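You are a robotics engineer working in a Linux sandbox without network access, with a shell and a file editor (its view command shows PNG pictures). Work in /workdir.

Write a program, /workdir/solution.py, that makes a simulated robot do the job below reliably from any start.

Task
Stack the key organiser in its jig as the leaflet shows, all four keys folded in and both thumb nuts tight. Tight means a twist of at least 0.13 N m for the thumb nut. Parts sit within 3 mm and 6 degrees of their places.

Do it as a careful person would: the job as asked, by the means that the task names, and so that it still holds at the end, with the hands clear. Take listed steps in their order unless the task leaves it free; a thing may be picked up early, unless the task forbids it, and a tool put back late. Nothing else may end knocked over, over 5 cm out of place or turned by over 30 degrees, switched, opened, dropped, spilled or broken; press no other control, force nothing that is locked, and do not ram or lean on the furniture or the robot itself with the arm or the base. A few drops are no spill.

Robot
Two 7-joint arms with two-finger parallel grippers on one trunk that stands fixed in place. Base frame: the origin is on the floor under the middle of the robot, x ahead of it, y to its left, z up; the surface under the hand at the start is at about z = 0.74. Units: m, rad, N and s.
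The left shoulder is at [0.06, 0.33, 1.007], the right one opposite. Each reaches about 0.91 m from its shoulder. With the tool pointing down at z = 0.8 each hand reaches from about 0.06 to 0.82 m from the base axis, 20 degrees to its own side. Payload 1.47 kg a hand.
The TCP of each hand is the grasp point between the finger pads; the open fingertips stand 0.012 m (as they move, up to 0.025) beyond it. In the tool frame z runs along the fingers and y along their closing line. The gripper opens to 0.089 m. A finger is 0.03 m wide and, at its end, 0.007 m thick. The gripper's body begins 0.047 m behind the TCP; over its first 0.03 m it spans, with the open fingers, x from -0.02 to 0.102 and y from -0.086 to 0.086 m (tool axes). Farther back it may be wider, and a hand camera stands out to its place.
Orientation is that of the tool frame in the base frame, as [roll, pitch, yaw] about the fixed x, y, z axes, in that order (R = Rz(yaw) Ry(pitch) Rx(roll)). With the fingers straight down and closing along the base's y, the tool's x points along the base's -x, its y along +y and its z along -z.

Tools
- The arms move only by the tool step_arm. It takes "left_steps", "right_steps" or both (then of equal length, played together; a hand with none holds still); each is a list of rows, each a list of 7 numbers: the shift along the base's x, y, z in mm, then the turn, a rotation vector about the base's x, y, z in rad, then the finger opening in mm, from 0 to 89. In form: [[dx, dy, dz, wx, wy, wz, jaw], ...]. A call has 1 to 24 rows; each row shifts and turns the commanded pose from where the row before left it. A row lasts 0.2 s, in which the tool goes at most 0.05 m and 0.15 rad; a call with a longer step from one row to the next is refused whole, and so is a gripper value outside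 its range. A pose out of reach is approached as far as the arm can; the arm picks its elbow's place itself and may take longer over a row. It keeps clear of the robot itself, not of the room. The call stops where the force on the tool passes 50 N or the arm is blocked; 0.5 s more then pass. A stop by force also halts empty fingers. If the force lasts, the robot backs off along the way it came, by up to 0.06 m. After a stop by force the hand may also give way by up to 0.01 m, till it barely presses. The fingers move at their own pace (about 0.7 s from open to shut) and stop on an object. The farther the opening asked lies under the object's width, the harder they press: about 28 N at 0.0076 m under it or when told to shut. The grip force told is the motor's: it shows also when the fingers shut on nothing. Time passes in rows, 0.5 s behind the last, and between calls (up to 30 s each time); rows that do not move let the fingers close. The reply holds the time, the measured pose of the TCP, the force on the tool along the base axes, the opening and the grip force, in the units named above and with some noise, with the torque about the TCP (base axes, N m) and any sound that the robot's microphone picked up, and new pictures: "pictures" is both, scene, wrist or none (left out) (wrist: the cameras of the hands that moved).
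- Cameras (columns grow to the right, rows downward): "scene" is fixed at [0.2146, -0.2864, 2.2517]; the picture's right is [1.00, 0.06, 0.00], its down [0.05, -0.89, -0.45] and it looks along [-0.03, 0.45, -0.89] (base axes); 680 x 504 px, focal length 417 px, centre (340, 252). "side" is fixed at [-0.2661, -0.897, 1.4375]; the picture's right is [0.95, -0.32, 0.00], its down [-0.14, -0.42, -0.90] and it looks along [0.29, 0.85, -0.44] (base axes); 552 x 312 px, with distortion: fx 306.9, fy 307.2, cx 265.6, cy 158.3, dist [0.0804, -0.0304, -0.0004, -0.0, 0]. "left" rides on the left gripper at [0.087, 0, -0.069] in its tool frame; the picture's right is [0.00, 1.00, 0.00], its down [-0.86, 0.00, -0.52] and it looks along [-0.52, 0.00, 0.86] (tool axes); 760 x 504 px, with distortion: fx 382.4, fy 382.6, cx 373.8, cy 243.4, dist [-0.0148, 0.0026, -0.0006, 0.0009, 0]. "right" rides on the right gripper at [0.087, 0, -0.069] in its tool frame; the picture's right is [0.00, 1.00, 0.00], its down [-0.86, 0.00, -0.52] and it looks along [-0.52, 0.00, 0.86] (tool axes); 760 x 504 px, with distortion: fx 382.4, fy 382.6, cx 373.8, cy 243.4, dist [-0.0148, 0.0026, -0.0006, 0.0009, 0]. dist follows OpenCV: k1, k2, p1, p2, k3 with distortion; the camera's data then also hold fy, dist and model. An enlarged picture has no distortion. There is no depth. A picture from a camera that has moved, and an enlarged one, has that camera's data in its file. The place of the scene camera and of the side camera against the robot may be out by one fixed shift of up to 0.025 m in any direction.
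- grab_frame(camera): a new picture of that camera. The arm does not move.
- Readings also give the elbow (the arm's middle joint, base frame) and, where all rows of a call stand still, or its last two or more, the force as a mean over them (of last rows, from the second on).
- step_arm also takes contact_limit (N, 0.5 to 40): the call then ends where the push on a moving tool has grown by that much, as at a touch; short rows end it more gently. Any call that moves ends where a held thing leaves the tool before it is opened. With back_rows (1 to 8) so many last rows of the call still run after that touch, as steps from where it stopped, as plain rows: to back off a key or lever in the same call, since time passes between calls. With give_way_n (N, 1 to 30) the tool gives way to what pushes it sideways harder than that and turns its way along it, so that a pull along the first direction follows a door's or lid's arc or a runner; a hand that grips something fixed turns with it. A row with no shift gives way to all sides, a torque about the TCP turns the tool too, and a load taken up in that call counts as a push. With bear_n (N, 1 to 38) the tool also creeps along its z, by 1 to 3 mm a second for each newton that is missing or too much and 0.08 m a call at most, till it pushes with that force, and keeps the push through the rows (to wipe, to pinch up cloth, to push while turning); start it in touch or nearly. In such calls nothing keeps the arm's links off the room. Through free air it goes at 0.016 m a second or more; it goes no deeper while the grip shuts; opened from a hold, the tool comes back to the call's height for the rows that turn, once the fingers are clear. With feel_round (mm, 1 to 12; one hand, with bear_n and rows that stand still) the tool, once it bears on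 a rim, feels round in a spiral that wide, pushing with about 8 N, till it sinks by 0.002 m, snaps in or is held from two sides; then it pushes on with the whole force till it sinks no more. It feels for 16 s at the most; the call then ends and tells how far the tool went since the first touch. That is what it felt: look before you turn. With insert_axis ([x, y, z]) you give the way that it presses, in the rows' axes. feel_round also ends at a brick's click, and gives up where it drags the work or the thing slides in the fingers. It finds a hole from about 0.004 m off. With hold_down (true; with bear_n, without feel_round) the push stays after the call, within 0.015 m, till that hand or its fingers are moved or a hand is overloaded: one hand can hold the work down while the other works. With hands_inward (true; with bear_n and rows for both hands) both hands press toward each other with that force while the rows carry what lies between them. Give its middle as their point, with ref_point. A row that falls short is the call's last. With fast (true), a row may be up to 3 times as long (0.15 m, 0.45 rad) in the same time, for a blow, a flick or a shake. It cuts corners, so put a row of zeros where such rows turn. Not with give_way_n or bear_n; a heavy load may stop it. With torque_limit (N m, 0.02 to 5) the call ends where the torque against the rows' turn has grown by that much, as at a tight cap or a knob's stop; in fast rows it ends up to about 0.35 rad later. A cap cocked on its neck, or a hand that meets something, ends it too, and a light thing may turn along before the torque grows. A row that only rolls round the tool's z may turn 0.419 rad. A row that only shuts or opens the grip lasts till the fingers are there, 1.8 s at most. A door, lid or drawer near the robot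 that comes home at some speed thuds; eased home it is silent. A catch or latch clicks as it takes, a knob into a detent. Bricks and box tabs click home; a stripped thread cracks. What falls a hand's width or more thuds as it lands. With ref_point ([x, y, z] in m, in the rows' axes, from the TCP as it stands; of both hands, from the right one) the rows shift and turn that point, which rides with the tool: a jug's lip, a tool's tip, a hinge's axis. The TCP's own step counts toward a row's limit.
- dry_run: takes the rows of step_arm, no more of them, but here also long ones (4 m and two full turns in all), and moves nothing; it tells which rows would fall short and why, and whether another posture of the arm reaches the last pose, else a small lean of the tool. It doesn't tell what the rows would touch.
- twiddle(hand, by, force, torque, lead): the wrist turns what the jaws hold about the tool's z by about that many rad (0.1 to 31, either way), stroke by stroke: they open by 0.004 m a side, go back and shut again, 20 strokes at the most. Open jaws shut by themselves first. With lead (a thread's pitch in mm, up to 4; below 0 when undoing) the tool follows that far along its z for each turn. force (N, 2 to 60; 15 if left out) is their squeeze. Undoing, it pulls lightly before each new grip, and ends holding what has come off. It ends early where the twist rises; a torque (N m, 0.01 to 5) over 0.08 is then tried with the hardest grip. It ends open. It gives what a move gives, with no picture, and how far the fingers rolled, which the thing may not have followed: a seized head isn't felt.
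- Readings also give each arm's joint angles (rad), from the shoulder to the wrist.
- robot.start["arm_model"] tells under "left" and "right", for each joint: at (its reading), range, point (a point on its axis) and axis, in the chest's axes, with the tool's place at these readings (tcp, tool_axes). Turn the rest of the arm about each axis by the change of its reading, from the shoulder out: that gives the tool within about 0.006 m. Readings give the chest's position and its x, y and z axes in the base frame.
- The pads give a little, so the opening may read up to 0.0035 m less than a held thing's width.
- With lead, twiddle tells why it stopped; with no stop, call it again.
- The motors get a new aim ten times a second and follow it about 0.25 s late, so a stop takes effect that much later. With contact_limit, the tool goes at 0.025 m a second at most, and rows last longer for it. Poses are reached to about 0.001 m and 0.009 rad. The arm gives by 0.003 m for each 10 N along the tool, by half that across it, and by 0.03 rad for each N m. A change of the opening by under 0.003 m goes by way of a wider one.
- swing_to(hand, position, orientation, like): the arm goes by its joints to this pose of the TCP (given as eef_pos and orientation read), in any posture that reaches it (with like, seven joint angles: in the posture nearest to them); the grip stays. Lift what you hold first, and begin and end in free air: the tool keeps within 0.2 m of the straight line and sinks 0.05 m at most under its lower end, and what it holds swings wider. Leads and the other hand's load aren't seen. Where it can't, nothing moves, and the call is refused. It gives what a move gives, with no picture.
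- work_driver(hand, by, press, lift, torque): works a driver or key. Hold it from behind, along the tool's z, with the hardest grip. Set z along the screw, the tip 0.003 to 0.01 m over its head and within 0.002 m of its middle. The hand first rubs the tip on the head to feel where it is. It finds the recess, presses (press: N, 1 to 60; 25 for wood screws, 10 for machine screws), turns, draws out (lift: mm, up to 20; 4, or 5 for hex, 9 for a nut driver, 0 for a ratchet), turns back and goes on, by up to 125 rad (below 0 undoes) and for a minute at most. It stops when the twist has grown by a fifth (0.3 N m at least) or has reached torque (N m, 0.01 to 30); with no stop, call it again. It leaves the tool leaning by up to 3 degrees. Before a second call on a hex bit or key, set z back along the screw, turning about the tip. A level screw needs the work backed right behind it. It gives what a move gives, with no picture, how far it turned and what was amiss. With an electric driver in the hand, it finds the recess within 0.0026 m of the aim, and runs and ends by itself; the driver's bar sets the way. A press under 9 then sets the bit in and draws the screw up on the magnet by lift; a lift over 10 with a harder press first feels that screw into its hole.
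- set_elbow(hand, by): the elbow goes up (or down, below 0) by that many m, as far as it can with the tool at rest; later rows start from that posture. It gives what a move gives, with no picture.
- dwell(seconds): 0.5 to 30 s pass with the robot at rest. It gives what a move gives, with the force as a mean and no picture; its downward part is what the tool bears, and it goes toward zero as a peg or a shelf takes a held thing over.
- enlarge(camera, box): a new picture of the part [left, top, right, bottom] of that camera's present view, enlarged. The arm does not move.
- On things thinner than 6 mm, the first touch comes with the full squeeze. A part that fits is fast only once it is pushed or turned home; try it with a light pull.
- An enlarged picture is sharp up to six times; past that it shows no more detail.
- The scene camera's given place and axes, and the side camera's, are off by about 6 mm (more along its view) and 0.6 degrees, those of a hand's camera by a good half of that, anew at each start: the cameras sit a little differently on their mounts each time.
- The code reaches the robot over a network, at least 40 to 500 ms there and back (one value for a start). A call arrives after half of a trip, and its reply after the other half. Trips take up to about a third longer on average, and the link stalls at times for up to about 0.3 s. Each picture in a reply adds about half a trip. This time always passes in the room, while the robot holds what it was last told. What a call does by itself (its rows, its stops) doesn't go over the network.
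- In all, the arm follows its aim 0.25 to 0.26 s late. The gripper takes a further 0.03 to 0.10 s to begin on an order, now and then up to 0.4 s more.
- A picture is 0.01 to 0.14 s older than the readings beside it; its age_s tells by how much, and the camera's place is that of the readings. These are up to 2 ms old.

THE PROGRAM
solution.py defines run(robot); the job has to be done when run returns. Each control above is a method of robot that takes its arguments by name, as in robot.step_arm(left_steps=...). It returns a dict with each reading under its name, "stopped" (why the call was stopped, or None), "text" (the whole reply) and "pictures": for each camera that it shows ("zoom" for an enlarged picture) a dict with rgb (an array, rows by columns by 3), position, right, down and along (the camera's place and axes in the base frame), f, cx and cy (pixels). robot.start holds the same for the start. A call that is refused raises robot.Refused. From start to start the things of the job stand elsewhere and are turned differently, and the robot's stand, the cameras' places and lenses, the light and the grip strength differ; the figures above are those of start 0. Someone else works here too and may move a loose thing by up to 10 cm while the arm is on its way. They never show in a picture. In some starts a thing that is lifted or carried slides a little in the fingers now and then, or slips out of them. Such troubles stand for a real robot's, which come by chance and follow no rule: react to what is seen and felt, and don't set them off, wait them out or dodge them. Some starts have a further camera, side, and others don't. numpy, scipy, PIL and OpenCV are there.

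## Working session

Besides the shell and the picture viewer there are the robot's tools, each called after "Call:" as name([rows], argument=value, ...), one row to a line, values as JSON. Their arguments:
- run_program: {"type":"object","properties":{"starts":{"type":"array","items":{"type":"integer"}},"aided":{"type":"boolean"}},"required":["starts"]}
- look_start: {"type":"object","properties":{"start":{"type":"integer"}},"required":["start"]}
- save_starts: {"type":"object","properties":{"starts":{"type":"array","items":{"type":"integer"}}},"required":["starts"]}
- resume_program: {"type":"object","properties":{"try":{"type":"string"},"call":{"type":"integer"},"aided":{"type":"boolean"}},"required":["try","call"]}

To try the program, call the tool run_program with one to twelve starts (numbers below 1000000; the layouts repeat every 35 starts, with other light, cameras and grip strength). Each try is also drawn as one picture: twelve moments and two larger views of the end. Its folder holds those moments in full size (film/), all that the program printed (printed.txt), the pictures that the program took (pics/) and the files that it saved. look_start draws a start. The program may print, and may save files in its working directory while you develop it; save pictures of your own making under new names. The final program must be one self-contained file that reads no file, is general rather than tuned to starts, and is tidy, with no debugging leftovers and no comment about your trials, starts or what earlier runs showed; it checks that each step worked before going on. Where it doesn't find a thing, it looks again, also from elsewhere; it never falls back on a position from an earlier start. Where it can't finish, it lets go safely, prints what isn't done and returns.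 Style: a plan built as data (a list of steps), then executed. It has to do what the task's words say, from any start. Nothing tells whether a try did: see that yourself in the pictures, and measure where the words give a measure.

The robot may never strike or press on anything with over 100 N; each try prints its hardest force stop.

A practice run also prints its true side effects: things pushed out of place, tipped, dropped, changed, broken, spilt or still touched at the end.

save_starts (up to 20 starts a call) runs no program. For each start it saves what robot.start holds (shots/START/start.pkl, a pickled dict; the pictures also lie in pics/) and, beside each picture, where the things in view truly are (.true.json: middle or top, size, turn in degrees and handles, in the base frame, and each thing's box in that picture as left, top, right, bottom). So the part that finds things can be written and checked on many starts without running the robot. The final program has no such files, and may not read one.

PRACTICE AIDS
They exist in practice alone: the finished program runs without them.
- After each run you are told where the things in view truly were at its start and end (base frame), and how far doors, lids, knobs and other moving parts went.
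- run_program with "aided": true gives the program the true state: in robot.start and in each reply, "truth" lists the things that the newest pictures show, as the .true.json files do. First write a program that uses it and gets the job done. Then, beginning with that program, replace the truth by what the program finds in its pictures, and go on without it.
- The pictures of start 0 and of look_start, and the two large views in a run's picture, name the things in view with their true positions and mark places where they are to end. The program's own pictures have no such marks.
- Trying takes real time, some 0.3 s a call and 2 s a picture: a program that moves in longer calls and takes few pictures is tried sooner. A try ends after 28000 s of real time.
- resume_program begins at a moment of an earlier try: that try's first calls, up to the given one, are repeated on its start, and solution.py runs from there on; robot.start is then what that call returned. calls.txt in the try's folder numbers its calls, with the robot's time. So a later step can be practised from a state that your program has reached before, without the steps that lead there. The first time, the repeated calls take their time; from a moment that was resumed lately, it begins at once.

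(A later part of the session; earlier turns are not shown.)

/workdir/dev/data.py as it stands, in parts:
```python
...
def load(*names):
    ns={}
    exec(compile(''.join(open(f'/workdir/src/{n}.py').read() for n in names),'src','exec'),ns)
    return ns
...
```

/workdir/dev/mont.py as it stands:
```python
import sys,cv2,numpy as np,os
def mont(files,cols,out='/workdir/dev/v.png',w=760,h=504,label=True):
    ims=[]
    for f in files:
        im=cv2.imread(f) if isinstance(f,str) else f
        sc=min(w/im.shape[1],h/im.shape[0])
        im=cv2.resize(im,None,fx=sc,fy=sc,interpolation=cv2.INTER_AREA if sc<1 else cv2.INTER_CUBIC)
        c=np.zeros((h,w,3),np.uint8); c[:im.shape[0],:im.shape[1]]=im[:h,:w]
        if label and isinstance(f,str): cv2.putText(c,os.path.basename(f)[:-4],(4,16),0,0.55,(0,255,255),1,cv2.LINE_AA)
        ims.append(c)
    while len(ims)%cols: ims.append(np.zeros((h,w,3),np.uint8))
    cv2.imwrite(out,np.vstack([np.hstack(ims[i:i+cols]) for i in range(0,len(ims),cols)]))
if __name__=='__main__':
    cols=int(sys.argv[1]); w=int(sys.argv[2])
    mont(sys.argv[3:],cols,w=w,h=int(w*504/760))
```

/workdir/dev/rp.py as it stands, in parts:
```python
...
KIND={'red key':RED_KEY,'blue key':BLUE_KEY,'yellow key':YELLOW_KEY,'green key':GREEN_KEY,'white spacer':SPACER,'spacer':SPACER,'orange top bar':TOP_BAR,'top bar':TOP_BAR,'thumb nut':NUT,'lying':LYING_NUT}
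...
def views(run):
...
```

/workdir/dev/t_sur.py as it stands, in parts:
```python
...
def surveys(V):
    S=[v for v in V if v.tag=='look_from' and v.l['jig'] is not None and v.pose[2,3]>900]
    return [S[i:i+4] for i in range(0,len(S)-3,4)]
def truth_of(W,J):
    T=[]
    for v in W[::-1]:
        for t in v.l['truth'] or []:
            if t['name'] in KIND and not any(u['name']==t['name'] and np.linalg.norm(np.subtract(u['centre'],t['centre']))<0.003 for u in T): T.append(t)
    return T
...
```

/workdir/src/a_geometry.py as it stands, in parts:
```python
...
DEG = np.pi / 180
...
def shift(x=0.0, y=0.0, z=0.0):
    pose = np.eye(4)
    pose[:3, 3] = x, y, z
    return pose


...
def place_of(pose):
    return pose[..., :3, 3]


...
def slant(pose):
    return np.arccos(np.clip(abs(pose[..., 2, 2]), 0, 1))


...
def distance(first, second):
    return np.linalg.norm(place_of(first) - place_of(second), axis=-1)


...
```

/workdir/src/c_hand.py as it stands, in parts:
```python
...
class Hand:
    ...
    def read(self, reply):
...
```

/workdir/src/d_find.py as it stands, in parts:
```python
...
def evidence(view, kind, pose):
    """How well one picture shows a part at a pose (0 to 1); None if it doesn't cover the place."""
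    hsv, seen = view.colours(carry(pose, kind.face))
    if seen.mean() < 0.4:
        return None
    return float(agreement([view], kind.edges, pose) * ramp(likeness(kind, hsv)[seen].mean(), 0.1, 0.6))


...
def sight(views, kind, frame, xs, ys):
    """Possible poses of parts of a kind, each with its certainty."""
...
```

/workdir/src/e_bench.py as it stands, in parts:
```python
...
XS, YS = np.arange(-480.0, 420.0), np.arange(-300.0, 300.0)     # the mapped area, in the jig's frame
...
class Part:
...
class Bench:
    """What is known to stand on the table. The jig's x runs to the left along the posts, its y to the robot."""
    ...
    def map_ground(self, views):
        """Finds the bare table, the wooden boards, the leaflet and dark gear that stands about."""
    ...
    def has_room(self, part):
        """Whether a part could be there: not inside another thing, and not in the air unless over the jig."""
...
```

```bash
cd /workdir; cat runs/024_start118/printed.txt | cut -c1-250 | grep -v "twiddle\|straddle" | head -90; cd dev; python3 - <<'E'
import pickle
L=pickle.load(open('/workdir/runs/024_start118/log.pkl','rb'))
for i,l in enumerate(L):
    print(i,round(l['t']),l['tag'],l['side'][0],l['kind'],[(t['centre'],t['tilt']) for t in l['truth'] if 'nut' in t['name']]) if any('nut' in t['name'] for t in l['truth']) and (i<9 or i>38) else None
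E
```

```text
  8 unwind r twist 0.01 err 0.2
  18 unwind l twist 0.24 err 0.1
  52 unwind r twist 0.30 err 0.2
  71 find_parts [680.   64.9 740. ] h90 s0 | spa[ 680 -110  756] spa[ 680 -170  756] thu[ 798 -203  740] thu[518  -7 740] top[ 736 -140  756] blu[729 237 756] yel[594 264 756] gre[684 246 756] red[639 255 756]
  123 pick l red key c0.3 direct slant0 held[ 0.7  0.  -0.6] gap21.9 roll266 tw0.2
  128 see_held [ 0.7  0.  -0.6] h180 s0
  134 insert True [-0.3  0.3  0.9] F[0.5, 0.2, 1.8]
  137 on_post [-0.4  0.4  0. ] h-0 s0
  152 pick l blue key c0.3 direct slant0 held[ 0.8  0.  -1.4] gap22.2 roll266 tw0.2
  161 see_held [ 0.8  0.  -1.4] h-180 s0
  167 insert True [ 0.8 -0.3  1.6] F[0.4, 0.2, 0.2]
  172 on_post [ 0.8 -0.4  0. ] h-0 s0
  202 pick r spacer c1.3 direct slant9 held[ 0.4  0.  -1.5] gap19.9 roll113 tw0.0
  210 see_held [ 0.3  0.  -1.5] h180 s9
  217 home_in [0.6 0.7]
  220 insert True [ 0.5 -0.5  4.3] F[-0.5, -0.3, -0.1]
  224 on_post [ 0.4 -0.4  0. ] h-0 s0
  244 pick r spacer c0.5 direct slant4 held[ 0.2  0.  -1.1] gap19.6 roll289 tw0.6
  255 see_held [ 0.2  0.  -1.1] h-180 s4
  266 insert True [0.4 0.1 2.3] F[0.3, -0.7, 0.2]
  270 on_post [0. 0. 0.] h-0 s0
  swung red key -0.1 agree 0.62
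  swung blue key -0.6 agree 0.77
  284 unwind r twist 0.01 err 0.2
  301 pick l yellow key c0.3 direct slant0 held[-1.4  0.  -0.6] gap22.2 roll266 tw0.2
  307 see_held [-1.5  0.  -0.6] h-180 s0
  314 feel 7.4
  314 insert True [ 0.   0.1 -0.3] F[0.3, -0.7, 1.1]
  318 on_post [0.4 0.  0. ] h-0 s0
  333 pick l green key c0.3 direct slant0 held[ 0.4  0.  -1.3] gap21.9 roll267 tw0.2
  342 see_held [ 0.4  0.  -1.3] h180 s0
  347 insert True [ 0.  -0.2 -0.2] F[-0.4, 0.8, 0.3]
  351 on_post [0.4 0.  0. ] h-0 s0
  swung yellow key -0.1 agree 0.66
  swung green key -0.3 agree 0.74
  361 unwind l twist 0.01 err 0.3
  384 pick r top bar c1.1 direct slant6 held[-0.3  0.  -1.8] gap21.9 roll106 tw0.2
  390 see_held [-0.2  0.  -1.8] h0 s6
  400 jog -0.3
  400 insert True [ 0.2 -0.1 -0.3] F[0.0, -0.2, 0.6]
  406 on_post [ 0.8 -0.4  0. ] h-0 s0
  431 pick l thumb nut c0.0 direct slant0 held[-0.   0.   1.7] gap17.4 roll176 tw0.4
While trying to run a nut down the left post: stopped in row 8 (left hand): the held thing left the tool; the commanded pose is now the measured one.
  447 unwind l twist 0.10 err 0.1
  454 unwind l twist 0.01 err 0.2
  460 unwind r twist 0.36 err 0.3
  466 unwind r twist 0.09 err 0.3
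  467 find_parts [680.   64.9 740. ] h90 s0 | LY[ 711 -261  763] LY[ 712 -242  748]
While trying to run a nut down the left post: no thumb nut is seen where a hand can take it.
  483 unwind r twist 0.01 err 0.2
  505 unwind r twist 0.00 err 0.2
  511 find_parts [680.   64.9 740. ] h90 s0 | thu[ 798 -204  740] LY[ 783 -401  740]
  546 approach c10.8 [ 797.9 -203.5  740. ] h90 s0
  554 pick r thumb nut c10.8 direct slant19 held[2.4 0.  4.7] gap16.8 roll70 tw0.1
  561 see_held [2.4 0.  4.8] h-180 s18
  567 YAW yel88
  567 insert True [0.2 0.3 4.8] F[0.0, 0.1, 0.1]
  571 on_post [-0.   0.4  5. ] h-0 s0
  773 on_post [-0.   0.5  0. ] h-0 s0
  773 screw True torque 0.06
While trying to run a nut down the right post: the thumb nut is not where it was seen.
  821 unwind r twist 0.30 err 0.3
  826 unwind r twist 0.40 err 0.3
  826 find_parts [680.   64.9 740. ] h90 s0 | thu[ 790 -390  740]
While trying to run a nut down the right post: the thumb nut is not where it was seen.
  866 unwind r twist 0.01 err 0.3
  885 unwind r twist 0.41 err 0.3
  890 unwind r twist 0.08 err 0.2
  890 find_parts [680.   64.9 740. ] h90 s0 | LY[ 780 -378  760]
While trying to run a nut down the right post: the thumb nut is not where it was seen.
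  945 find_parts [680.   64.9 740. ] h90 s0 | LY[ 636 -306  740]
While trying to run a nut down the right post: stopped in row 17 (right hand): the force on the tool changed by as much as was asked; the commanded pose now lies on the row's line, as far along as the tool got.
  980 unwind r twist 0.01 err 0.1
  999 unwind r twist 0.29 err 0.2
  1005 find_parts [680.   64.9 740. ] h90 s0 | LY[ 567 -319  762]
While trying to run a nut down the right post: no thumb nut is seen where a hand can take it.
  1024 unwind r twist 0.01 err 0.1
  1043 unwind r twist 0.40 err 0.4
  1049 unwind r twist 0.09 err 0.0
  1050 find_parts [680.   64.9 740. ] h90 s0 | LY[681 112 778]
  1069 approach c6.4 [681.7 110.7 777.5] h-127 s0
While trying to run a nut down the right post: the thumb nut is not in the fingers.
  1110 find_parts [680.   64.9 740. ] h90 s0 | LY[680 112 778]
While trying to run a nut down the right post: stopped in row 4 (left hand): the held thing left the tool; the commanded pose is now the measured one.
  1156 unwind l twist 0.50 err 0.1
  1166 unwind l twist 0.01 err 0.1
  1172 unwind r twist 0.29 err 0.1
  1176 find_parts [680.   64.9 740. ] h90 s0 | LY[ 565 -321  756]
While trying to run a nut down the right post: no thumb nut is seen where a hand can take it.
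  1195 unwind r twist 0.01 err 0.2
0 18 look_from l None [([0.798, -0.204, 0.745], 0), ([0.518, -0.007, 0.745], 0)]
1 24 look_from l None [([0.798, -0.204, 0.745], 0), ([0.518, -0.007, 0.745], 0)]
2 27 look_from l None [([0.798, -0.204, 0.745], 0), ([0.518, -0.007, 0.745], 0)]
3 33 look_from l None [([0.798, -0.204, 0.745], 0), ([0.518, -0.007, 0.745], 0)]
4 41 look_from l None [([0.798, -0.204, 0.745], 0), ([0.518, -0.007, 0.745], 0)]
5 53 look_from r None [([0.798, -0.204, 0.745], 0), ([0.518, -0.007, 0.745], 0)]
6 58 look_from r None [([0.798, -0.204, 0.745], 0), ([0.518, -0.007, 0.745], 0)]
7 64 look_from r None [([0.798, -0.204, 0.745], 0), ([0.518, -0.007, 0.745], 0)]
8 71 look_from r None [([0.798, -0.204, 0.745], 0), ([0.518, -0.007, 0.745], 0)]
39 421 approach l thumb nut [([0.798, -0.204, 0.745], 0), ([0.518, -0.007, 0.745], 0)]
40 425 approach l thumb nut [([0.798, -0.204, 0.745], 0), ([0.518, -0.007, 0.745], 0)]
41 442 look_from l None [([0.798, -0.204, 0.745], 0), ([0.201, -0.056, 0.008], 90)]
42 449 look_from l None [([0.798, -0.204, 0.745], 0), ([0.201, -0.056, 0.008], 90)]
43 461 look_from r None [([0.798, -0.204, 0.745], 0), ([0.201, -0.056, 0.008], 90)]
44 467 look_from r None [([0.798, -0.204, 0.745], 0), ([0.201, -0.056, 0.008], 90)]
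45 489 look_from l None [([0.798, -0.204, 0.745], 0), ([0.201, -0.056, 0.008], 90)]
46 494 look_from l None [([0.798, -0.204, 0.745], 0), ([0.201, -0.056, 0.008], 90)]
47 506 look_from r None [([0.798, -0.204, 0.745], 0), ([0.201, -0.056, 0.008], 90)]
48 511 look_from r None [([0.798, -0.204, 0.745], 0), ([0.201, -0.056, 0.008], 90)]
49 542 approach r thumb nut [([0.798, -0.204, 0.745], 0), ([0.201, -0.056, 0.008], 90)]
50 546 approach r thumb nut [([0.798, -0.204, 0.745], 0), ([0.201, -0.056, 0.008], 90)]
51 561 see_held r thumb nut [([0.68, 0.11, 0.795], 1), ([0.201, -0.056, 0.008], 90)]
52 571 on_post r thumb nut [([0.68, 0.11, 0.785], 0), ([0.201, -0.056, 0.008], 90)]
53 773 on_post l thumb nut [([0.68, 0.11, 0.78], 0), ([0.201, -0.056, 0.008], 90)]
54 791 approach r lying [([0.68, 0.11, 0.78], 0), ([0.201, -0.056, 0.008], 90)]
55 805 look_from l None [([0.68, 0.11, 0.78], 0), ([0.201, -0.056, 0.008], 90)]
56 810 look_from l None [([0.68, 0.11, 0.78], 0), ([0.201, -0.056, 0.008], 90)]
57 822 look_from r None [([0.68, 0.11, 0.78], 0), ([0.201, -0.056, 0.008], 90)]
58 826 look_from r None [([0.68, 0.11, 0.78], 0), ([0.201, -0.056, 0.008], 90)]
59 852 approach r thumb nut [([0.68, 0.11, 0.78], 0), ([0.201, -0.056, 0.008], 90)]
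60 869 look_from l None [([0.68, 0.11, 0.78], 0), ([0.201, -0.056, 0.008], 90)]
61 874 look_from l None [([0.68, 0.11, 0.78], 0), ([0.201, -0.056, 0.008], 90)]
62 886 look_from r None [([0.68, 0.11, 0.78], 0), ([0.201, -0.056, 0.008], 90)]
63 890 look_from r None [([0.68, 0.11, 0.78], 0), ([0.201, -0.056, 0.008], 90)]
64 916 approach r lying [([0.68, 0.11, 0.78], 0), ([0.201, -0.056, 0.008], 90)]
65 926 look_from l None [([0.68, 0.11, 0.78], 0), ([0.201, -0.056, 0.008], 90)]
66 929 look_from l None [([0.68, 0.11, 0.78], 0), ([0.201, -0.056, 0.008], 90)]
67 941 look_from r None [([0.68, 0.11, 0.78], 0), ([0.201, -0.056, 0.008], 90)]
68 945 look_from r None [([0.68, 0.11, 0.78], 0), ([0.201, -0.056, 0.008], 90)]
69 984 look_from l None [([0.68, 0.11, 0.78], 0), ([0.201, -0.056, 0.008], 90)]
70 987 look_from l None [([0.68, 0.11, 0.78], 0), ([0.201, -0.056, 0.008], 90)]
71 1000 look_from r None [([0.68, 0.11, 0.78], 0), ([0.201, -0.056, 0.008], 90)]
72 1005 look_from r None [([0.68, 0.11, 0.78], 0), ([0.201, -0.056, 0.008], 90)]
73 1029 look_from l None [([0.68, 0.11, 0.78], 0), ([0.201, -0.056, 0.008], 90)]
74 1032 look_from l None [([0.68, 0.11, 0.78], 0), ([0.201, -0.056, 0.008], 90)]
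75 1044 look_from r None [([0.68, 0.11, 0.78], 0), ([0.201, -0.056, 0.008], 90)]
76 1050 look_from r None [([0.68, 0.11, 0.78], 0), ([0.201, -0.056, 0.008], 90)]
77 1066 approach r lying [([0.68, 0.11, 0.78], 0), ([0.201, -0.056, 0.008], 90)]
78 1069 approach r thumb nut [([0.68, 0.11, 0.78], 0), ([0.201, -0.056, 0.008], 90)]
79 1091 look_from l None [([0.68, 0.11, 0.78], 0), ([0.201, -0.056, 0.008], 90)]
80 1094 look_from l None [([0.68, 0.11, 0.78], 0), ([0.201, -0.056, 0.008], 90)]
81 1106 look_from r None [([0.68, 0.11, 0.78], 0), ([0.201, -0.056, 0.008], 90)]
82 1110 look_from r None [([0.68, 0.11, 0.78], 0), ([0.201, -0.056, 0.008], 90)]
83 1135 approach l lying [([0.68, 0.11, 0.78], 0), ([0.201, -0.056, 0.008], 90)]
84 1138 approach l thumb nut [([0.68, 0.11, 0.78], 0), ([0.201, -0.056, 0.008], 90)]
85 1156 look_from l None [([0.68, 0.112, 0.783], 2), ([0.201, -0.056, 0.008], 90)]
86 1161 look_from l None [([0.68, 0.112, 0.783], 2), ([0.201, -0.056, 0.008], 90)]
87 1173 look_from r None [([0.68, 0.112, 0.783], 2), ([0.201, -0.056, 0.008], 90)]
88 1176 look_from r None [([0.68, 0.112, 0.783], 2), ([0.201, -0.056, 0.008], 90)]
```

```bash
cd /workdir/runs; for r in 024_start*; do echo == $r; grep -B2 -A2 "While\|has not\|swing_back\|insert False" $r/printed.txt | cut -c1-230 | grep -v "unwind\|twiddle" | head -40; done 2>&1 | grep -v "^--" | awk '/024_start118/{skip=1} /024_start119/{skip=0} !skip'
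```

```text
== 024_start117
  331 straddle l [0.7 1.2 2.3] s0.3
  335 YAW blu90
  338 swing_back blue key -4.9
  swung red key 0.7 agree 0.64
  swung blue key -0.6 agree 0.78
== 024_start119
== 024_start121
== 024_start127
  725 on_post [-0.5  0.5  0. ] h-0 s0
  725 screw True torque 0.06
While trying to run a nut down the right post: the thumb nut is not where it was seen.
  782 find_parts [730.   14.7 740. ] h90 s0 | thu[648 -29 740]
== 024_start133
  766 on_post [0.3 0.3 0. ] h0 s0
  766 screw True torque 0.06
While trying to run a nut down the right post: the thumb nut is not where it was seen.
== 024_start136
== 024_start148
```

```bash
cd /workdir/dev; cat t_sur.py t_cand.py; cat ../runs/024_start136/printed.txt | head -30; python3 - <<'E'
exec(open('rp.py').read())
L=pickle.load(open('/workdir/runs/024_start118/log.pkl','rb'))
mont([cv2.imread('/workdir/runs/024_start118/'+L[i]['file']) for i in (39,42,44,48,54,59)],3,w=600,h=400)
E
```

```text
"t_sur.py run[:n,n] ... : replays surveys, lists misses and false finds"
from rp import *
def surveys(V):
    S=[v for v in V if v.tag=='look_from' and v.l['jig'] is not None and v.pose[2,3]>900]
    return [S[i:i+4] for i in range(0,len(S)-3,4)]
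def truth_of(W,J):
    T=[]
    for v in W[::-1]:
        for t in v.l['truth'] or []:
            if t['name'] in KIND and not any(u['name']==t['name'] and np.linalg.norm(np.subtract(u['centre'],t['centre']))<0.003 for u in T): T.append(t)
    return T
def stacked(t,J):
    x,y,z=place_of(inverse(J)@tpose(t)); return abs(x)<50 and abs(y)<4 and z>16
if __name__=='__main__':
  for a in sys.argv[1:]:
    run,_,ns=a.partition(':'); V,J=views(run); SS=surveys(V)
    for n in map(int,ns.split(',')) if ns else range(len(SS)):
        W=SS[n]; T=truth_of(W,J); b=Bench(J); t0=time.time()
        b.stacked=[Part(KIND[t['name']],tpose(t)) for t in T if stacked(t,J)]
        loose=[t for t in T if not stacked(t,J)]
        b.map_ground(W); b.find_parts(W,[KIND[t['name']] for t in loose]); out=[]; used=set()
        for t in loose:
            c=[p for p in b.loose if p.kind.name==KIND[t['name']].name and distance(p.pose@shift(z=p.kind.height/2),tpose(t)@shift(z=KIND[t['name']].height/2))<18]
            if not c: out.append(f"MISS {t['name']} {place_of(tpose(t)).round()} tilt{t['tilt']}"); continue
            p=c[0]; used.add(p); d=place_of(p.pose)-place_of(tpose(t))
            if np.linalg.norm(d)>2.5 or (p.kind is LYING_NUT)!=(t['tilt']>45): out.append(f"off {'LY' if p.kind is LYING_NUT else t['name']} {d.round()} tilt{t['tilt']}")
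        out+=[f"FALSE {'LY' if p.kind is LYING_NUT else p.kind.name} {place_of(p.pose).round()}" for p in b.loose if p not in used]
        print(run,n,f'{time.time()-t0:.0f}s',' '.join('%d'%(100*(certainty(W,p.kind,p.pose) or 0)) for p in b.loose),*out,sep=' | ',flush=True)
"t_cand.py run n kind : lists the candidates of one kind in one survey"
from t_sur import *
for a in sys.argv[1:]:
    run,n,name=a.split(':'); V,J=views(run); W=surveys(V)[int(n)]; k=KIND[name]; print(a)
    xs, ys = np.arange(XS[0], XS[-1], 1.5), np.arange(-220, 260, 1.5)
    for t in truth_of(W,J):
        if KIND[t['name']].name==k.name:
            P=tpose(t); print('  true',place_of(P),'evid',[round(evidence(v,k,P) or 0,2) for v in W],'agree',[round(float(agreement([v],k.edges,P)),2) for v in W],'hsv',[np.median(v.colours(carry(P,k.face))[0],axis=0).round(2).tolist() if v.colours(carry(P,k.face))[1].mean()>.4 else None for v in W])
    for v in W: print('  spots',[place_of(p)[:2].round().astype(int).tolist() for p in colour_spots(v,k,J,xs,ys)])
    for s,p in sorted(sight(W,k,J,xs,ys),key=lambda c:-c[0])[:6]: print('  cand %.2f'%s,place_of(p).round(),[round(evidence(v,k,p) or 0,2) for v in W])
  16 unwind l twist 0.26 err 0.4
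  38 unwind l twist 0.35 err 0.3
  54 find_parts [505.7 456.  740. ] h135 s0 | spa[633 242 756] spa[591 284 756] thu[536 484 740] thu[695 403 740] yel[287 499 756] blu[388 594 756] top[652 303 756] gre[354 562 756] red[321 531 756]
  106 pick l red key c0.3 direct slant0 held[ 0.7  0.  -1.1] gap22.0 roll95 tw1.2
  112 see_held [ 0.7  0.  -1.1] h0 s0
  117 insert True [ 0.8 -0.3  1.3] F[-0.1, -0.5, 0.4]
  121 YAW red45
  122 on_post [ 0.3 -0.3  0. ] h0 s0
  136 pick l blue key c0.3 direct slant0 held[-0.6  0.  -1.1] gap22.1 roll94 tw1.0
  150 unwind l twist 2.42 err 0.5
  160 see_held [-0.7  0.  -1.2] h0 s0
  172 insert True [-1.1  0.6  1.6] F[1.2, -0.2, -0.7]
  176 YAW blu135
  178 on_post [-0.8  0.3  0. ] h0 s0
  198 pick l spacer c0.1 direct slant0 held[-0.3  0.  -0.9] gap19.9 roll141 tw0.7
  206 see_held [-0.5  0.  -0.9] h-180 s0
  212 insert True [ 0.7 -0.9  1.7] F[0.3, 0.2, -0.7]
  216 on_post [ 0.6 -1.1  0. ] h0 s0
  232 pick l spacer c0.2 direct slant0 held[-0.7  0.  -1.9] gap19.9 roll137 tw0.8
  237 see_held [-0.9  0.  -1.9] h-180 s0
  242 insert True [ 0.8 -0.9  2.7] F[-0.4, 0.6, 1.0]
  247 on_post [ 0.8 -0.3  0. ] h0 s0
  swung red key 0.1 agree 0.64
  swung blue key -0.8 agree 0.77
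  270 pick l yellow key c0.3 direct slant0 held[-1.2  0.  -0.6] gap22.1 roll96 tw1.1
  278 see_held [-1.2  0.  -0.6] h0 s0
  300 feel 15.9
  300 insert True [ 0.4 -0.6 -0.4] F[-3.4, 3.3, 6.0]
  305 YAW yel44
  308 on_post [ 0.9 -0.8  0. ] h2 s0
```

View /workdir/dev/v.png

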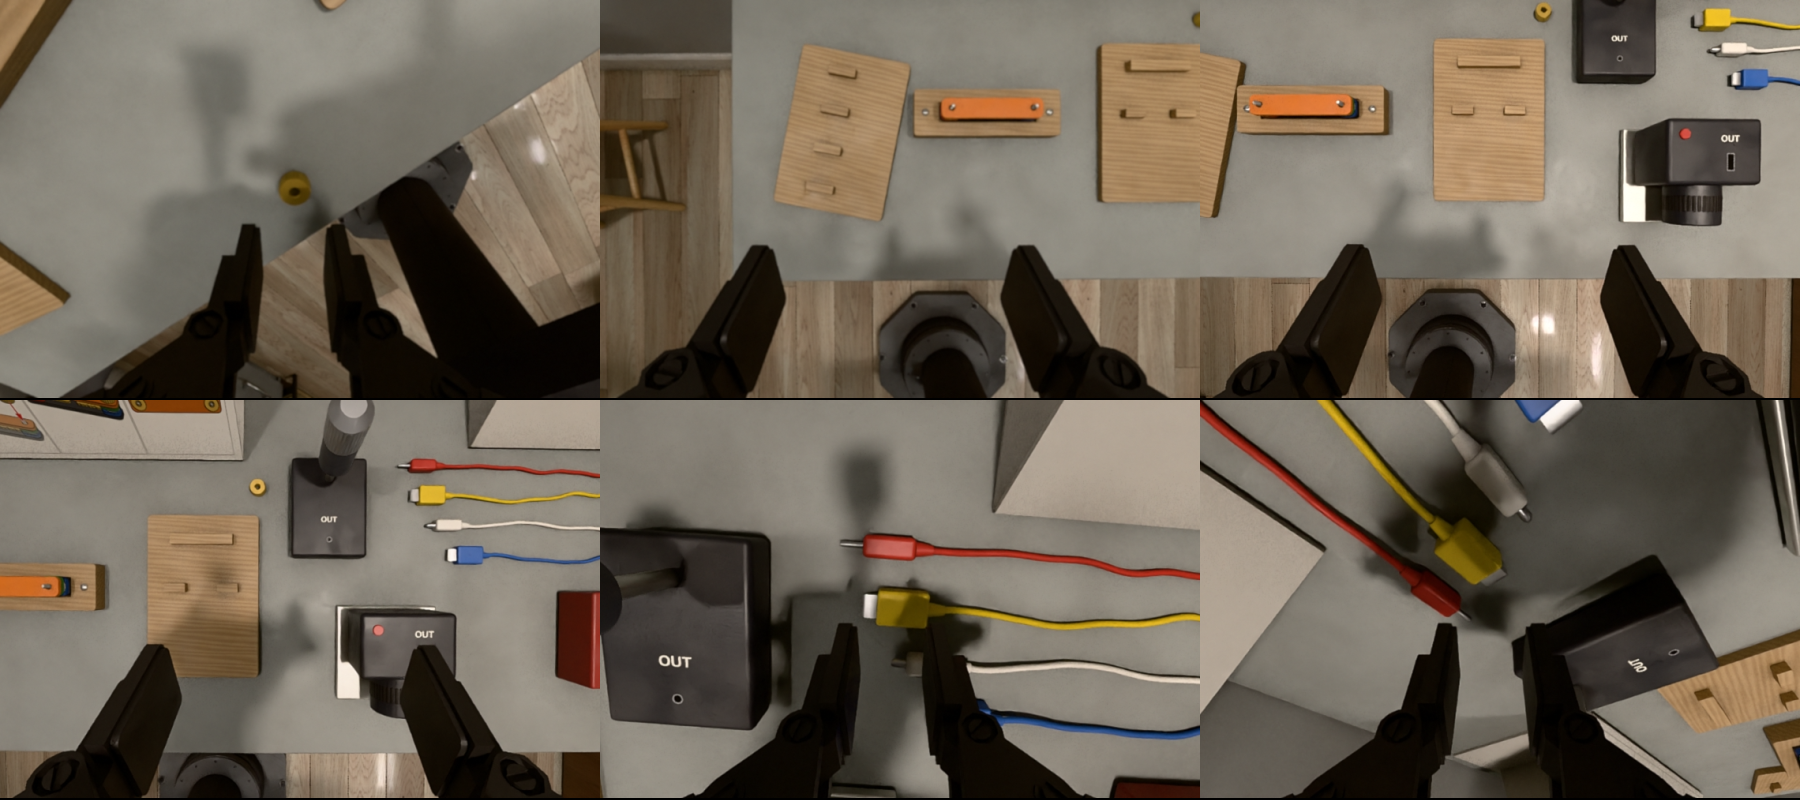

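```bash
cd /workdir/dev; cat > t_ph.py <<'E'
"t_ph.py run:n,n kinds: best candidates with features, real or false"
from t_sur import *
xs, ys = np.arange(XS[0], XS[-1], 1.5), np.arange(-220, 260, 1.5)
for a in sys.argv[2:]:
    run,_,ns=a.partition(':'); V,J=views(run); SS=surveys(V)
    for n in map(int,ns.split(',')) if ns else range(len(SS)):
        W=SS[n]; T=truth_of(W,J); b=Bench(J); b.map_ground(W)
        for name in sys.argv[1].split(','):
            k=KIND[name]; C=sorted(sight(W,k,J,xs,ys),key=lambda c:-c[0]); kept=[]
            for s,p in C:
                if s<0.3 or any(distance(p,q)<10 for q in kept): continue
                kept.append(p); mid=place_of(p@shift(z=k.height/2))
                t=[t for t in T if KIND[t['name']].name==k.name and np.linalg.norm(mid-1000*np.array(t['centre']))<10]
                print(run[-3:],n,name[:6],'%.2f'%s,place_of(p).round().astype(int),'s%.0f'%(slant(p)/DEG),('REAL%d'%t[0]['tilt'] if t else 'false'),'' if b.has_room(Part(k,p)) else 'noroom',[None if (e:=evidence(v,k,p)) is None else round(e,2) for v in W],flush=True)
E
(python3 t_ph.py "thumb nut,lying" 024_start118:0,1,2,3,4,5 > /tmp/p1.txt 2>&1 & python3 t_ph.py "thumb nut,lying" 022_start111:0,1,2 022_start101:0,1 024_start133 > /tmp/p2.txt 2>&1; wait; cat /tmp/p1.txt /tmp/p2.txt)
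```

```text
118 0 thumb  0.80 [ 798 -203  740] s0 REAL0  [None, 0.74, 0.8, 0.81]
118 0 thumb  0.79 [518  -7 740] s0 REAL0  [0.76, None, 0.82, None]
118 0 thumb  0.49 [595 260 756] s0 false  [0.26, 0.5, 0.49, None]
118 0 thumb  0.39 [ 791 -390  740] s0 false  [None, None, 0.43, 0.35]
118 0 lying 0.58 [725 218 748] s0 false  [0.57, 0.59, 0.4, None]
118 0 lying 0.57 [587 232 748] s0 false  [0.43, 0.59, 0.55, None]
118 0 lying 0.56 [725 208 740] s0 false  [0.52, 0.6, 0.33, None]
118 0 lying 0.52 [590 244 748] s0 false  [0.46, 0.56, 0.49, None]
118 0 lying 0.51 [634 234 748] s0 false  [0.47, 0.48, 0.54, None]
118 0 lying 0.51 [679 227 749] s8 false  [0.57, 0.51, 0.45, None]
118 0 lying 0.48 [ 796 -199  740] s0 REAL0  [None, 0.47, 0.48, 0.34]
118 0 lying 0.47 [592 250 740] s0 false  [0.34, 0.51, 0.44, None]
118 0 lying 0.45 [ 717 -289  740] s0 false noroom [None, None, 0.37, 0.53]
118 0 lying 0.39 [679 216 740] s0 false  [0.41, 0.33, 0.38, None]
118 0 lying 0.35 [ 783 -403  740] s0 false  [None, None, None, 0.43]
118 0 lying 0.34 [520 -11 740] s0 REAL0  [0.23, None, 0.46, None]
118 0 lying 0.34 [595 266 748] s0 false  [0.29, 0.27, 0.38, None]
118 0 lying 0.32 [ 779 -391  748] s0 false  [None, None, None, 0.4]
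118 1 thumb  0.77 [ 798 -203  740] s0 REAL0 noroom [None, None, 0.77, 0.78]
118 1 thumb  0.32 [ 586 -332  740] s0 false noroom [None, None, 0.33, 0.32]
118 1 lying 0.51 [ 716 -304  740] s0 false noroom [None, None, 0.55, 0.47]
118 1 lying 0.50 [ 716 -284  740] s0 false noroom [None, None, 0.52, 0.47]
118 1 lying 0.49 [ 713 -255  748] s0 false noroom [None, None, 0.51, 0.48]
118 1 lying 0.48 [ 711 -261  763] s15 false  [None, None, 0.5, 0.52]
118 1 lying 0.47 [ 794 -200  740] s0 REAL0 noroom [None, None, 0.47, 0.47]
118 1 lying 0.35 [ 712 -242  748] s0 false  [None, None, 0.38, 0.33]
118 1 lying 0.33 [ 792 -240  740] s0 false noroom [None, None, 0.16, 0.5]
118 2 thumb  0.83 [ 798 -204  740] s0 REAL0  [None, 0.74, 0.83, 0.83]
118 2 thumb  0.41 [866 -90 785] s0 false noroom [0.08, 0.15, 0.56, 0.27]
118 2 thumb  0.40 [860 210 785] s0 false noroom [0.41, 0.38, 0.3, None]
118 2 thumb  0.39 [ 779 -380  776] s0 false noroom [None, None, 0.37, 0.4]
118 2 thumb  0.37 [ 896 -150  740] s0 false noroom [0.13, 0.0, 0.0, 0.62]
118 2 thumb  0.35 [ 787 -390  740] s0 false  [None, None, 0.32, 0.38]
118 2 thumb  0.35 [ 785 -394  761] s0 false  [None, None, 0.33, 0.37]
118 2 lying 0.51 [ 783 -401  740] s0 false  [None, None, 0.53, 0.48]
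118 2 lying 0.45 [ 630 -304  748] s0 false  [None, None, 0.22, 0.68]
118 2 lying 0.45 [860 211 780] s0 false noroom [0.38, 0.44, 0.46, None]
118 2 lying 0.43 [851 161 765] s0 false noroom [0.3, 0.37, 0.5, None]
118 2 lying 0.43 [855 187 776] s0 false noroom [0.37, 0.4, 0.47, None]
118 2 lying 0.41 [ 788 -387  740] s0 false  [None, None, 0.57, 0.25]
118 2 lying 0.39 [ 798 -204  740] s0 REAL0  [None, 0.34, 0.26, 0.44]
118 2 lying 0.38 [ 605 -304  748] s0 false  [None, None, 0.14, 0.62]
118 2 lying 0.38 [ 794 -194  748] s0 false  [None, 0.42, 0.34, 0.12]
118 2 lying 0.37 [868 -90 784] s0 false noroom [0.22, 0.34, 0.39, None]
118 2 lying 0.37 [870 -67 787] s0 false noroom [0.33, 0.41, None, None]
118 2 lying 0.35 [ 868 -166  784] s0 false noroom [None, 0.3, 0.4, None]
118 2 lying 0.31 [ 626 -317  740] s0 false  [None, None, 0.14, 0.48]
118 3 thumb  0.75 [680 110 776] s0 REAL0  [0.68, 0.76, 0.74, 0.55]
118 3 thumb  0.40 [ 790 -390  740] s0 false  [None, None, 0.39, 0.4]
118 3 lying 0.40 [ 715 -283  748] s0 false noroom [None, None, 0.38, 0.41]
118 3 lying 0.39 [680 109 770] s0 REAL0  [0.35, 0.22, 0.41, 0.38]
118 3 lying 0.36 [681 119 756] s0 false  [0.0, 0.1, 0.4, 0.33]
118 3 lying 0.35 [ 717 -245  740] s0 false noroom [None, None, 0.44, 0.27]
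118 3 lying 0.30 [ 784 -404  740] s0 false  [None, None, None, 0.38]
118 4 thumb  0.73 [680 110 775] s0 REAL0  [0.64, 0.69, 0.77, 0.59]
118 4 thumb  0.36 [ 721 -248  740] s0 false noroom [None, None, 0.38, 0.34]
118 4 thumb  0.35 [ 765 -366  784] s0 false noroom [None, None, None, 0.43]
118 4 thumb  0.34 [ 585 -333  740] s0 false noroom [None, None, 0.34, 0.33]
118 4 thumb  0.32 [ 562 -332  748] s0 false noroom [None, None, 0.31, 0.33]
118 4 thumb  0.31 [ 776 -375  764] s0 false noroom [None, None, None, 0.38]
118 4 lying 0.53 [ 716 -287  740] s0 false noroom [None, None, 0.53, 0.53]
118 4 lying 0.48 [ 713 -269  748] s0 false noroom [None, None, 0.48, 0.48]
118 4 lying 0.47 [ 715 -257  740] s0 false noroom [None, None, 0.49, 0.46]
118 4 lying 0.42 [ 717 -314  740] s0 false noroom [None, None, 0.36, 0.49]
118 4 lying 0.40 [680 109 769] s0 REAL0  [0.31, 0.26, 0.39, 0.41]
118 4 lying 0.39 [ 801 -242  740] s0 false noroom [None, None, 0.17, 0.62]
118 4 lying 0.39 [ 564 -313  765] s0 false noroom [None, None, 0.39, 0.39]
118 4 lying 0.36 [ 780 -378  760] s0 false  [None, None, None, 0.45]
118 4 lying 0.35 [675 120 779] s0 false  [0.34, 0.36, 0.0, 0.0]
118 4 lying 0.33 [ 737 -240  740] s0 false noroom [None, None, 0.19, 0.47]
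118 4 lying 0.30 [ 712 -242  748] s0 false  [None, None, 0.35, 0.26]
118 5 thumb  0.74 [681 110 777] s0 REAL0  [0.69, 0.79, 0.68, None]
118 5 thumb  0.47 [908   3 740] s0 false noroom [0.59, None, None, None]
118 5 thumb  0.40 [860 211 785] s0 false noroom [0.41, 0.4, 0.32, None]
118 5 thumb  0.40 [ 778 -376  778] s0 false noroom [None, None, 0.37, 0.43]
118 5 thumb  0.39 [ 896 -150  740] s0 false noroom [0.21, 0.0, 0.0, 0.58]
118 5 thumb  0.38 [ 790 -390  740] s0 false  [None, None, 0.42, 0.34]
118 5 thumb  0.34 [ 868 -167  782] s0 false noroom [None, 0.13, 0.44, 0.25]
118 5 thumb  0.34 [866 -88 786] s0 false noroom [0.1, 0.16, 0.41, 0.27]
118 5 thumb  0.33 [ 784 -394  762] s0 false  [None, None, 0.3, 0.36]
118 5 thumb  0.31 [892 -63 740] s0 false noroom [0.09, 0.16, 0.05, 0.47]
118 5 thumb  0.31 [866 163 748] s0 false noroom [0.35, 0.26, 0.02, None]
118 5 lying 0.52 [ 783 -401  740] s0 false  [None, None, 0.54, 0.49]
118 5 lying 0.50 [ 636 -306  740] s0 false  [None, None, 0.33, 0.67]
118 5 lying 0.49 [ 870 -165  780] s0 false noroom [None, 0.22, 0.43, 0.54]
118 5 lying 0.44 [680 111 779] s0 REAL0  [0.37, 0.37, 0.51, None]
118 5 lying 0.43 [851 161 765] s0 false noroom [0.3, 0.36, 0.5, None]
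118 5 lying 0.43 [855 188 776] s0 false noroom [0.37, 0.39, 0.46, None]
118 5 lying 0.41 [ 783 -385  763] s0 false  [None, None, 0.36, 0.46]
118 5 lying 0.40 [859 212 775] s0 false noroom [0.39, 0.38, 0.4, None]
118 5 lying 0.38 [867 -89 784] s0 false noroom [0.23, 0.36, 0.4, 0.31]
118 5 lying 0.37 [ 605 -303  748] s0 false  [None, None, 0.24, 0.51]
118 5 lying 0.37 [ 771 -391  783] s0 false noroom [None, None, 0.26, 0.47]
118 5 lying 0.37 [864 198 748] s0 false noroom [0.08, 0.25, 0.48, None]
118 5 lying 0.36 [ 788 -385  740] s0 false  [None, None, 0.6, 0.12]
118 5 lying 0.34 [870  35 783] s0 false noroom [0.4, 0.29, None, None]
118 5 lying 0.33 [871 -67 787] s0 false noroom [0.31, 0.36, None, None]
118 5 lying 0.33 [880 -87 765] s0 false noroom [0.15, 0.0, 0.51, 0.0]
118 5 lying 0.33 [876  -2 767] s0 false noroom [0.0, 0.0, 0.18, 0.47]
118 5 lying 0.30 [ 561 -341  740] s0 false  [None, None, 0.34, 0.26]
111 0 thumb  0.87 [614  58 740] s0 REAL0  [0.82, 0.87, 0.87, 0.82]
111 0 thumb  0.61 [602 -20 740] s0 REAL90  [0.44, None, 0.64, 0.57]
111 0 thumb  0.43 [616 338 756] s0 false  [0.34, None, 0.51, None]
111 0 thumb  0.38 [ 840 -340  740] s0 false  [None, None, 0.38, 0.39]
111 0 thumb  0.36 [ 880 -106  786] s0 false noroom [None, 0.06, 0.33, 0.38]
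111 0 thumb  0.35 [887 216 772] s0 false noroom [0.36, 0.35, 0.29, None]
111 0 thumb  0.30 [895 243 772] s0 false noroom [None, 0.38, None, None]
111 0 lying 0.53 [601 -21 740] s0 REAL90  [0.54, None, 0.49, 0.52]
111 0 lying 0.52 [645 299 740] s0 false  [0.3, 0.56, 0.47, None]
111 0 lying 0.52 [732 263 748] s0 false  [0.56, 0.41, 0.47, None]
111 0 lying 0.51 [693 289 748] s0 false  [0.52, 0.5, 0.48, None]
111 0 lying 0.50 [615  56 740] s0 REAL0  [0.4, 0.35, 0.49, 0.51]
111 0 lying 0.50 [690 279 748] s0 false  [0.43, 0.47, 0.52, None]
111 0 lying 0.45 [ 765 -251  748] s0 false noroom [None, None, 0.38, 0.53]
111 0 lying 0.44 [888 216 765] s0 false noroom [0.42, 0.45, 0.4, None]
111 0 lying 0.42 [620 342 740] s0 false  [0.42, None, 0.41, None]
111 0 lying 0.40 [882 -34 784] s0 false noroom [None, 0.5, None, None]
111 0 lying 0.40 [604 320 740] s0 false  [0.44, None, 0.36, None]
111 0 lying 0.36 [ 765 -224  748] s0 false noroom [None, None, 0.3, 0.42]
111 0 lying 0.35 [611 325 748] s0 false  [0.35, None, 0.35, None]
111 0 lying 0.34 [ 854 -235  761] s0 false noroom [None, None, 0.38, 0.29]
111 0 lying 0.32 [886 239 777] s0 false noroom [0.3, 0.34, None, None]
111 0 lying 0.32 [ 828 -341  748] s0 false  [None, None, None, 0.4]
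111 0 lying 0.32 [ 831 -356  748] s0 false  [None, None, None, 0.4]
111 0 lying 0.31 [ 876 -109  785] s0 false noroom [None, 0.24, 0.38, 0.19]
111 1 thumb  0.86 [614  58 740] s0 REAL0  [0.79, 0.85, 0.86, 0.85]
111 1 thumb  0.56 [601 -21 740] s0 REAL90  [None, 0.51, 0.6, 0.53]
111 1 thumb  0.55 [728 161 762] s0 false  [0.51, 0.56, 0.54, 0.42]
111 1 thumb  0.39 [725  91 762] s0 false  [0.35, 0.37, 0.4, 0.33]
111 1 thumb  0.34 [730 103 761] s0 false  [0.35, 0.31, 0.34, 0.33]
111 1 thumb  0.33 [731 125 756] s0 false  [0.26, 0.34, 0.32, 0.33]
111 1 thumb  0.33 [ 613 -274  756] s0 false  [None, None, 0.32, 0.33]
111 1 thumb  0.31 [727 137 748] s0 false  [0.35, 0.26, 0.23, 0.24]
111 1 thumb  0.30 [737  85 740] s0 false  [0.31, 0.3, 0.15, 0.0]
111 1 thumb  0.30 [ 611 -282  740] s0 false noroom [None, None, 0.3, 0.3]
111 1 lying 0.64 [730 103 761] s0 false  [0.66, 0.62, 0.58, 0.57]
111 1 lying 0.62 [729 128 756] s0 false  [0.53, 0.6, 0.59, 0.65]
111 1 lying 0.61 [733 100 748] s0 false  [0.5, 0.53, 0.58, 0.65]
111 1 lying 0.60 [730  92 761] s0 false  [0.54, 0.57, 0.57, 0.64]
111 1 lying 0.60 [601 -21 740] s0 REAL90  [None, 0.58, 0.52, 0.62]
111 1 lying 0.60 [728 139 762] s0 false  [0.58, 0.62, 0.55, 0.52]
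111 1 lying 0.55 [730 140 748] s0 false  [0.41, 0.54, 0.57, 0.51]
111 1 lying 0.55 [722 157 756] s0 false  [0.54, 0.5, 0.51, 0.55]
111 1 lying 0.52 [ 766 -257  740] s0 false noroom [None, None, 0.55, 0.48]
111 1 lying 0.51 [ 763 -226  748] s0 false noroom [None, None, 0.53, 0.48]
111 1 lying 0.48 [615  58 740] s0 REAL0  [0.41, 0.48, 0.27, 0.47]
111 1 lying 0.43 [ 763 -204  748] s0 false  [None, None, 0.44, 0.43]
111 1 lying 0.42 [729 165 756] s0 false  [0.36, 0.48, 0.29, 0.33]
111 1 lying 0.33 [ 635 -263  763] s0 false  [None, None, None, 0.41]
111 1 lying 0.31 [ 614 -261  765] s0 false noroom [None, None, None, 0.38]
111 1 lying 0.30 [ 703 -264  748] s0 false noroom [None, None, 0.27, 0.33]
111 2 thumb  0.87 [658  59 740] s0 REAL0  [0.83, 0.88, 0.85, 0.82]
111 2 thumb  0.77 [730 160 776] s0 REAL0  [0.73, 0.82, 0.7, None]
111 2 thumb  0.43 [897 266 786] s0 false noroom [0.44, 0.41, 0.24, None]
111 2 thumb  0.38 [ 828 -325  780] s0 false noroom [None, None, 0.37, 0.4]
111 2 thumb  0.35 [ 836 -344  759] s0 false  [None, None, 0.33, 0.38]
111 2 thumb  0.35 [ 841 -339  740] s0 false  [None, None, 0.46, 0.25]
111 2 thumb  0.31 [ 653 -256  740] s0 false  [None, None, 0.38, 0.25]
111 2 thumb  0.31 [892 242 776] s0 false noroom [0.31, 0.3, 0.19, None]
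111 2 thumb  0.30 [941 144 756] s0 false noroom [0.6, 0.0, 0.0, None]
111 2 lying 0.50 [ 832 -346  748] s0 false  [None, None, 0.53, 0.46]
111 2 lying 0.47 [657  58 740] s0 REAL0  [0.4, 0.54, 0.3, 0.4]
111 2 lying 0.46 [888 243 778] s0 false noroom [0.38, 0.41, 0.51, None]
111 2 lying 0.44 [899 269 775] s0 false noroom [0.43, 0.46, 0.35, None]
111 2 lying 0.44 [729 161 779] s0 REAL0  [0.4, 0.32, 0.47, None]
111 2 lying 0.41 [884 217 773] s0 false noroom [0.43, 0.4, 0.35, None]
111 2 lying 0.39 [886 217 761] s0 false noroom [0.33, 0.43, 0.34, None]
111 2 lying 0.38 [892 230 748] s0 false noroom [0.0, 0.26, 0.5, None]
111 2 lying 0.37 [ 838 -336  740] s0 false  [None, None, 0.55, 0.2]
111 2 lying 0.37 [ 653 -261  740] s0 false  [None, None, 0.38, 0.36]
111 2 lying 0.36 [ 874 -108  786] s0 false noroom [None, 0.38, 0.34, 0.31]
111 2 lying 0.31 [ 682 -267  740] s0 false  [None, None, 0.12, 0.51]
111 2 lying 0.31 [879 -34 785] s0 false noroom [0.29, 0.3, 0.31, 0.22]
111 2 lying 0.30 [ 827 -317  784] s0 false noroom [None, None, 0.42, 0.18]
111 2 lying 0.30 [893  99 783] s0 false noroom [0.11, 0.24, 0.24, 0.36]
101 0 thumb  0.83 [536 484 740] s0 REAL0  [0.79, 0.83, 0.84, 0.81]
101 0 thumb  0.82 [695 403 740] s0 REAL0  [None, 0.76, 0.81, 0.83]
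101 0 thumb  0.50 [290 498 756] s0 false  [0.34, 0.52, 0.48, None]
101 0 thumb  0.43 [564 637 769] s0 false noroom [0.43, 0.43, None, None]
101 0 thumb  0.36 [909 209 740] s0 false  [None, None, 0.4, 0.32]
101 0 lying 0.56 [335 515 748] s0 false  [0.44, 0.6, 0.53, None]
101 0 lying 0.53 [308 475 748] s0 false  [0.48, 0.53, 0.53, None]
101 0 lying 0.51 [300 484 747] s9 false  [0.4, 0.53, 0.55, None]
101 0 lying 0.51 [290 504 740] s0 false  [0.45, 0.57, 0.29, None]
101 0 lying 0.50 [411 569 740] s0 false  [0.55, 0.32, 0.44, None]
101 0 lying 0.50 [407 570 756] s0 false  [0.41, 0.4, 0.58, None]
101 0 lying 0.48 [401 578 748] s0 false  [0.46, 0.5, 0.4, None]
101 0 lying 0.47 [368 547 748] s0 false  [0.45, 0.5, 0.44, None]
101 0 lying 0.47 [694 402 740] s0 REAL0  [None, 0.38, 0.48, 0.46]
101 0 lying 0.47 [538 480 740] s0 REAL0  [0.32, 0.23, 0.44, 0.5]
101 0 lying 0.46 [295 494 740] s0 false  [0.18, 0.45, 0.47, None]
101 0 lying 0.46 [296 501 748] s0 false  [0.38, 0.53, 0.28, None]
101 0 lying 0.45 [397 584 740] s0 false  [0.21, 0.34, 0.56, None]
101 0 lying 0.41 [375 539 748] s0 false  [0.4, 0.32, 0.41, None]
101 0 lying 0.38 [341 508 740] s0 false  [0.36, 0.41, 0.35, None]
101 0 lying 0.36 [904 198 748] s0 false  [None, None, None, 0.45]
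101 0 lying 0.36 [905 211 740] s0 false  [None, None, None, 0.45]
101 0 lying 0.34 [915 193 740] s0 false  [None, None, None, 0.43]
101 1 thumb  0.82 [537 484 740] s0 REAL0  [0.74, 0.8, 0.84, 0.81]
101 1 thumb  0.75 [474 487 776] s0 REAL0  [0.62, 0.73, 0.77, 0.6]
101 1 thumb  0.36 [872 212 784] s0 false noroom [None, None, None, 0.44]
101 1 lying 0.48 [538 480 740] s0 REAL0  [0.18, 0.24, 0.47, 0.49]
101 1 lying 0.43 [477 484 773] s0 REAL0  [0.22, 0.13, 0.42, 0.44]
101 1 lying 0.38 [475 489 764] s0 REAL0  [0.37, 0.34, 0.37, 0.4]
101 1 lying 0.35 [893 211 756] s0 false  [None, None, None, 0.44]
101 1 lying 0.31 [903 207 740] s0 false  [None, None, None, 0.39]
101 1 lying 0.30 [915 190 740] s0 false  [None, None, None, 0.38]
133 0 thumb  0.85 [588 -59 740] s0 REAL0  [0.8, 0.84, 0.87, 0.49]
133 0 thumb  0.45 [812 294 785] s0 false noroom [0.46, 0.43, None, None]
133 0 thumb  0.40 [ 657 -252  740] s0 REAL0  [None, None, 0.79, 0.0]
133 0 thumb  0.39 [588 291 748] s0 false  [0.35, None, 0.43, None]
133 0 lying 0.59 [727 263 748] s0 false  [0.55, 0.59, 0.59, None]
133 0 lying 0.56 [681 277 740] s0 false  [0.05, 0.55, 0.56, None]
133 0 lying 0.54 [588 269 740] s0 false  [0.35, 0.55, 0.54, None]
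133 0 lying 0.48 [682 262 740] s0 false  [0.13, 0.39, 0.57, None]
133 0 lying 0.45 [813 295 777] s0 false noroom [0.44, 0.46, None, None]
133 0 lying 0.43 [635 267 748] s0 false  [0.16, 0.45, 0.41, None]
133 0 lying 0.42 [588 257 740] s0 false  [0.4, 0.43, 0.39, None]
133 0 lying 0.41 [810 244 765] s0 false noroom [0.39, 0.43, 0.39, None]
133 0 lying 0.41 [817 278 760] s0 false noroom [0.38, 0.42, 0.4, None]
133 0 lying 0.41 [592 275 748] s0 false  [0.31, 0.43, 0.39, None]
133 0 lying 0.41 [808 271 776] s0 false noroom [0.39, 0.42, None, None]
133 0 lying 0.38 [588 -59 740] s0 REAL0  [0.35, 0.4, 0.37, 0.18]
133 0 lying 0.37 [635 255 740] s0 false  [0.19, 0.35, 0.38, None]
133 0 lying 0.35 [829 298 748] s0 false noroom [0.42, 0.27, None, None]
133 0 lying 0.34 [ 764 -377  784] s0 false noroom [None, None, None, 0.43]
133 1 thumb  0.68 [679 110 777] s0 REAL0  [0.64, 0.73, 0.0, 0.6]
133 1 thumb  0.39 [ 603 -234  740] s0 REAL0  [None, None, 0.78, 0.0]
133 1 thumb  0.34 [ 769 -369  776] s0 false noroom [None, None, None, 0.42]
133 1 lying 0.39 [681 111 765] s0 REAL0  [0.38, 0.4, 0.35, 0.37]
133 1 lying 0.38 [ 780 -377  760] s0 false  [None, None, None, 0.48]
133 1 lying 0.33 [ 603 -227  740] s0 REAL0  [None, None, 0.36, 0.3]
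```

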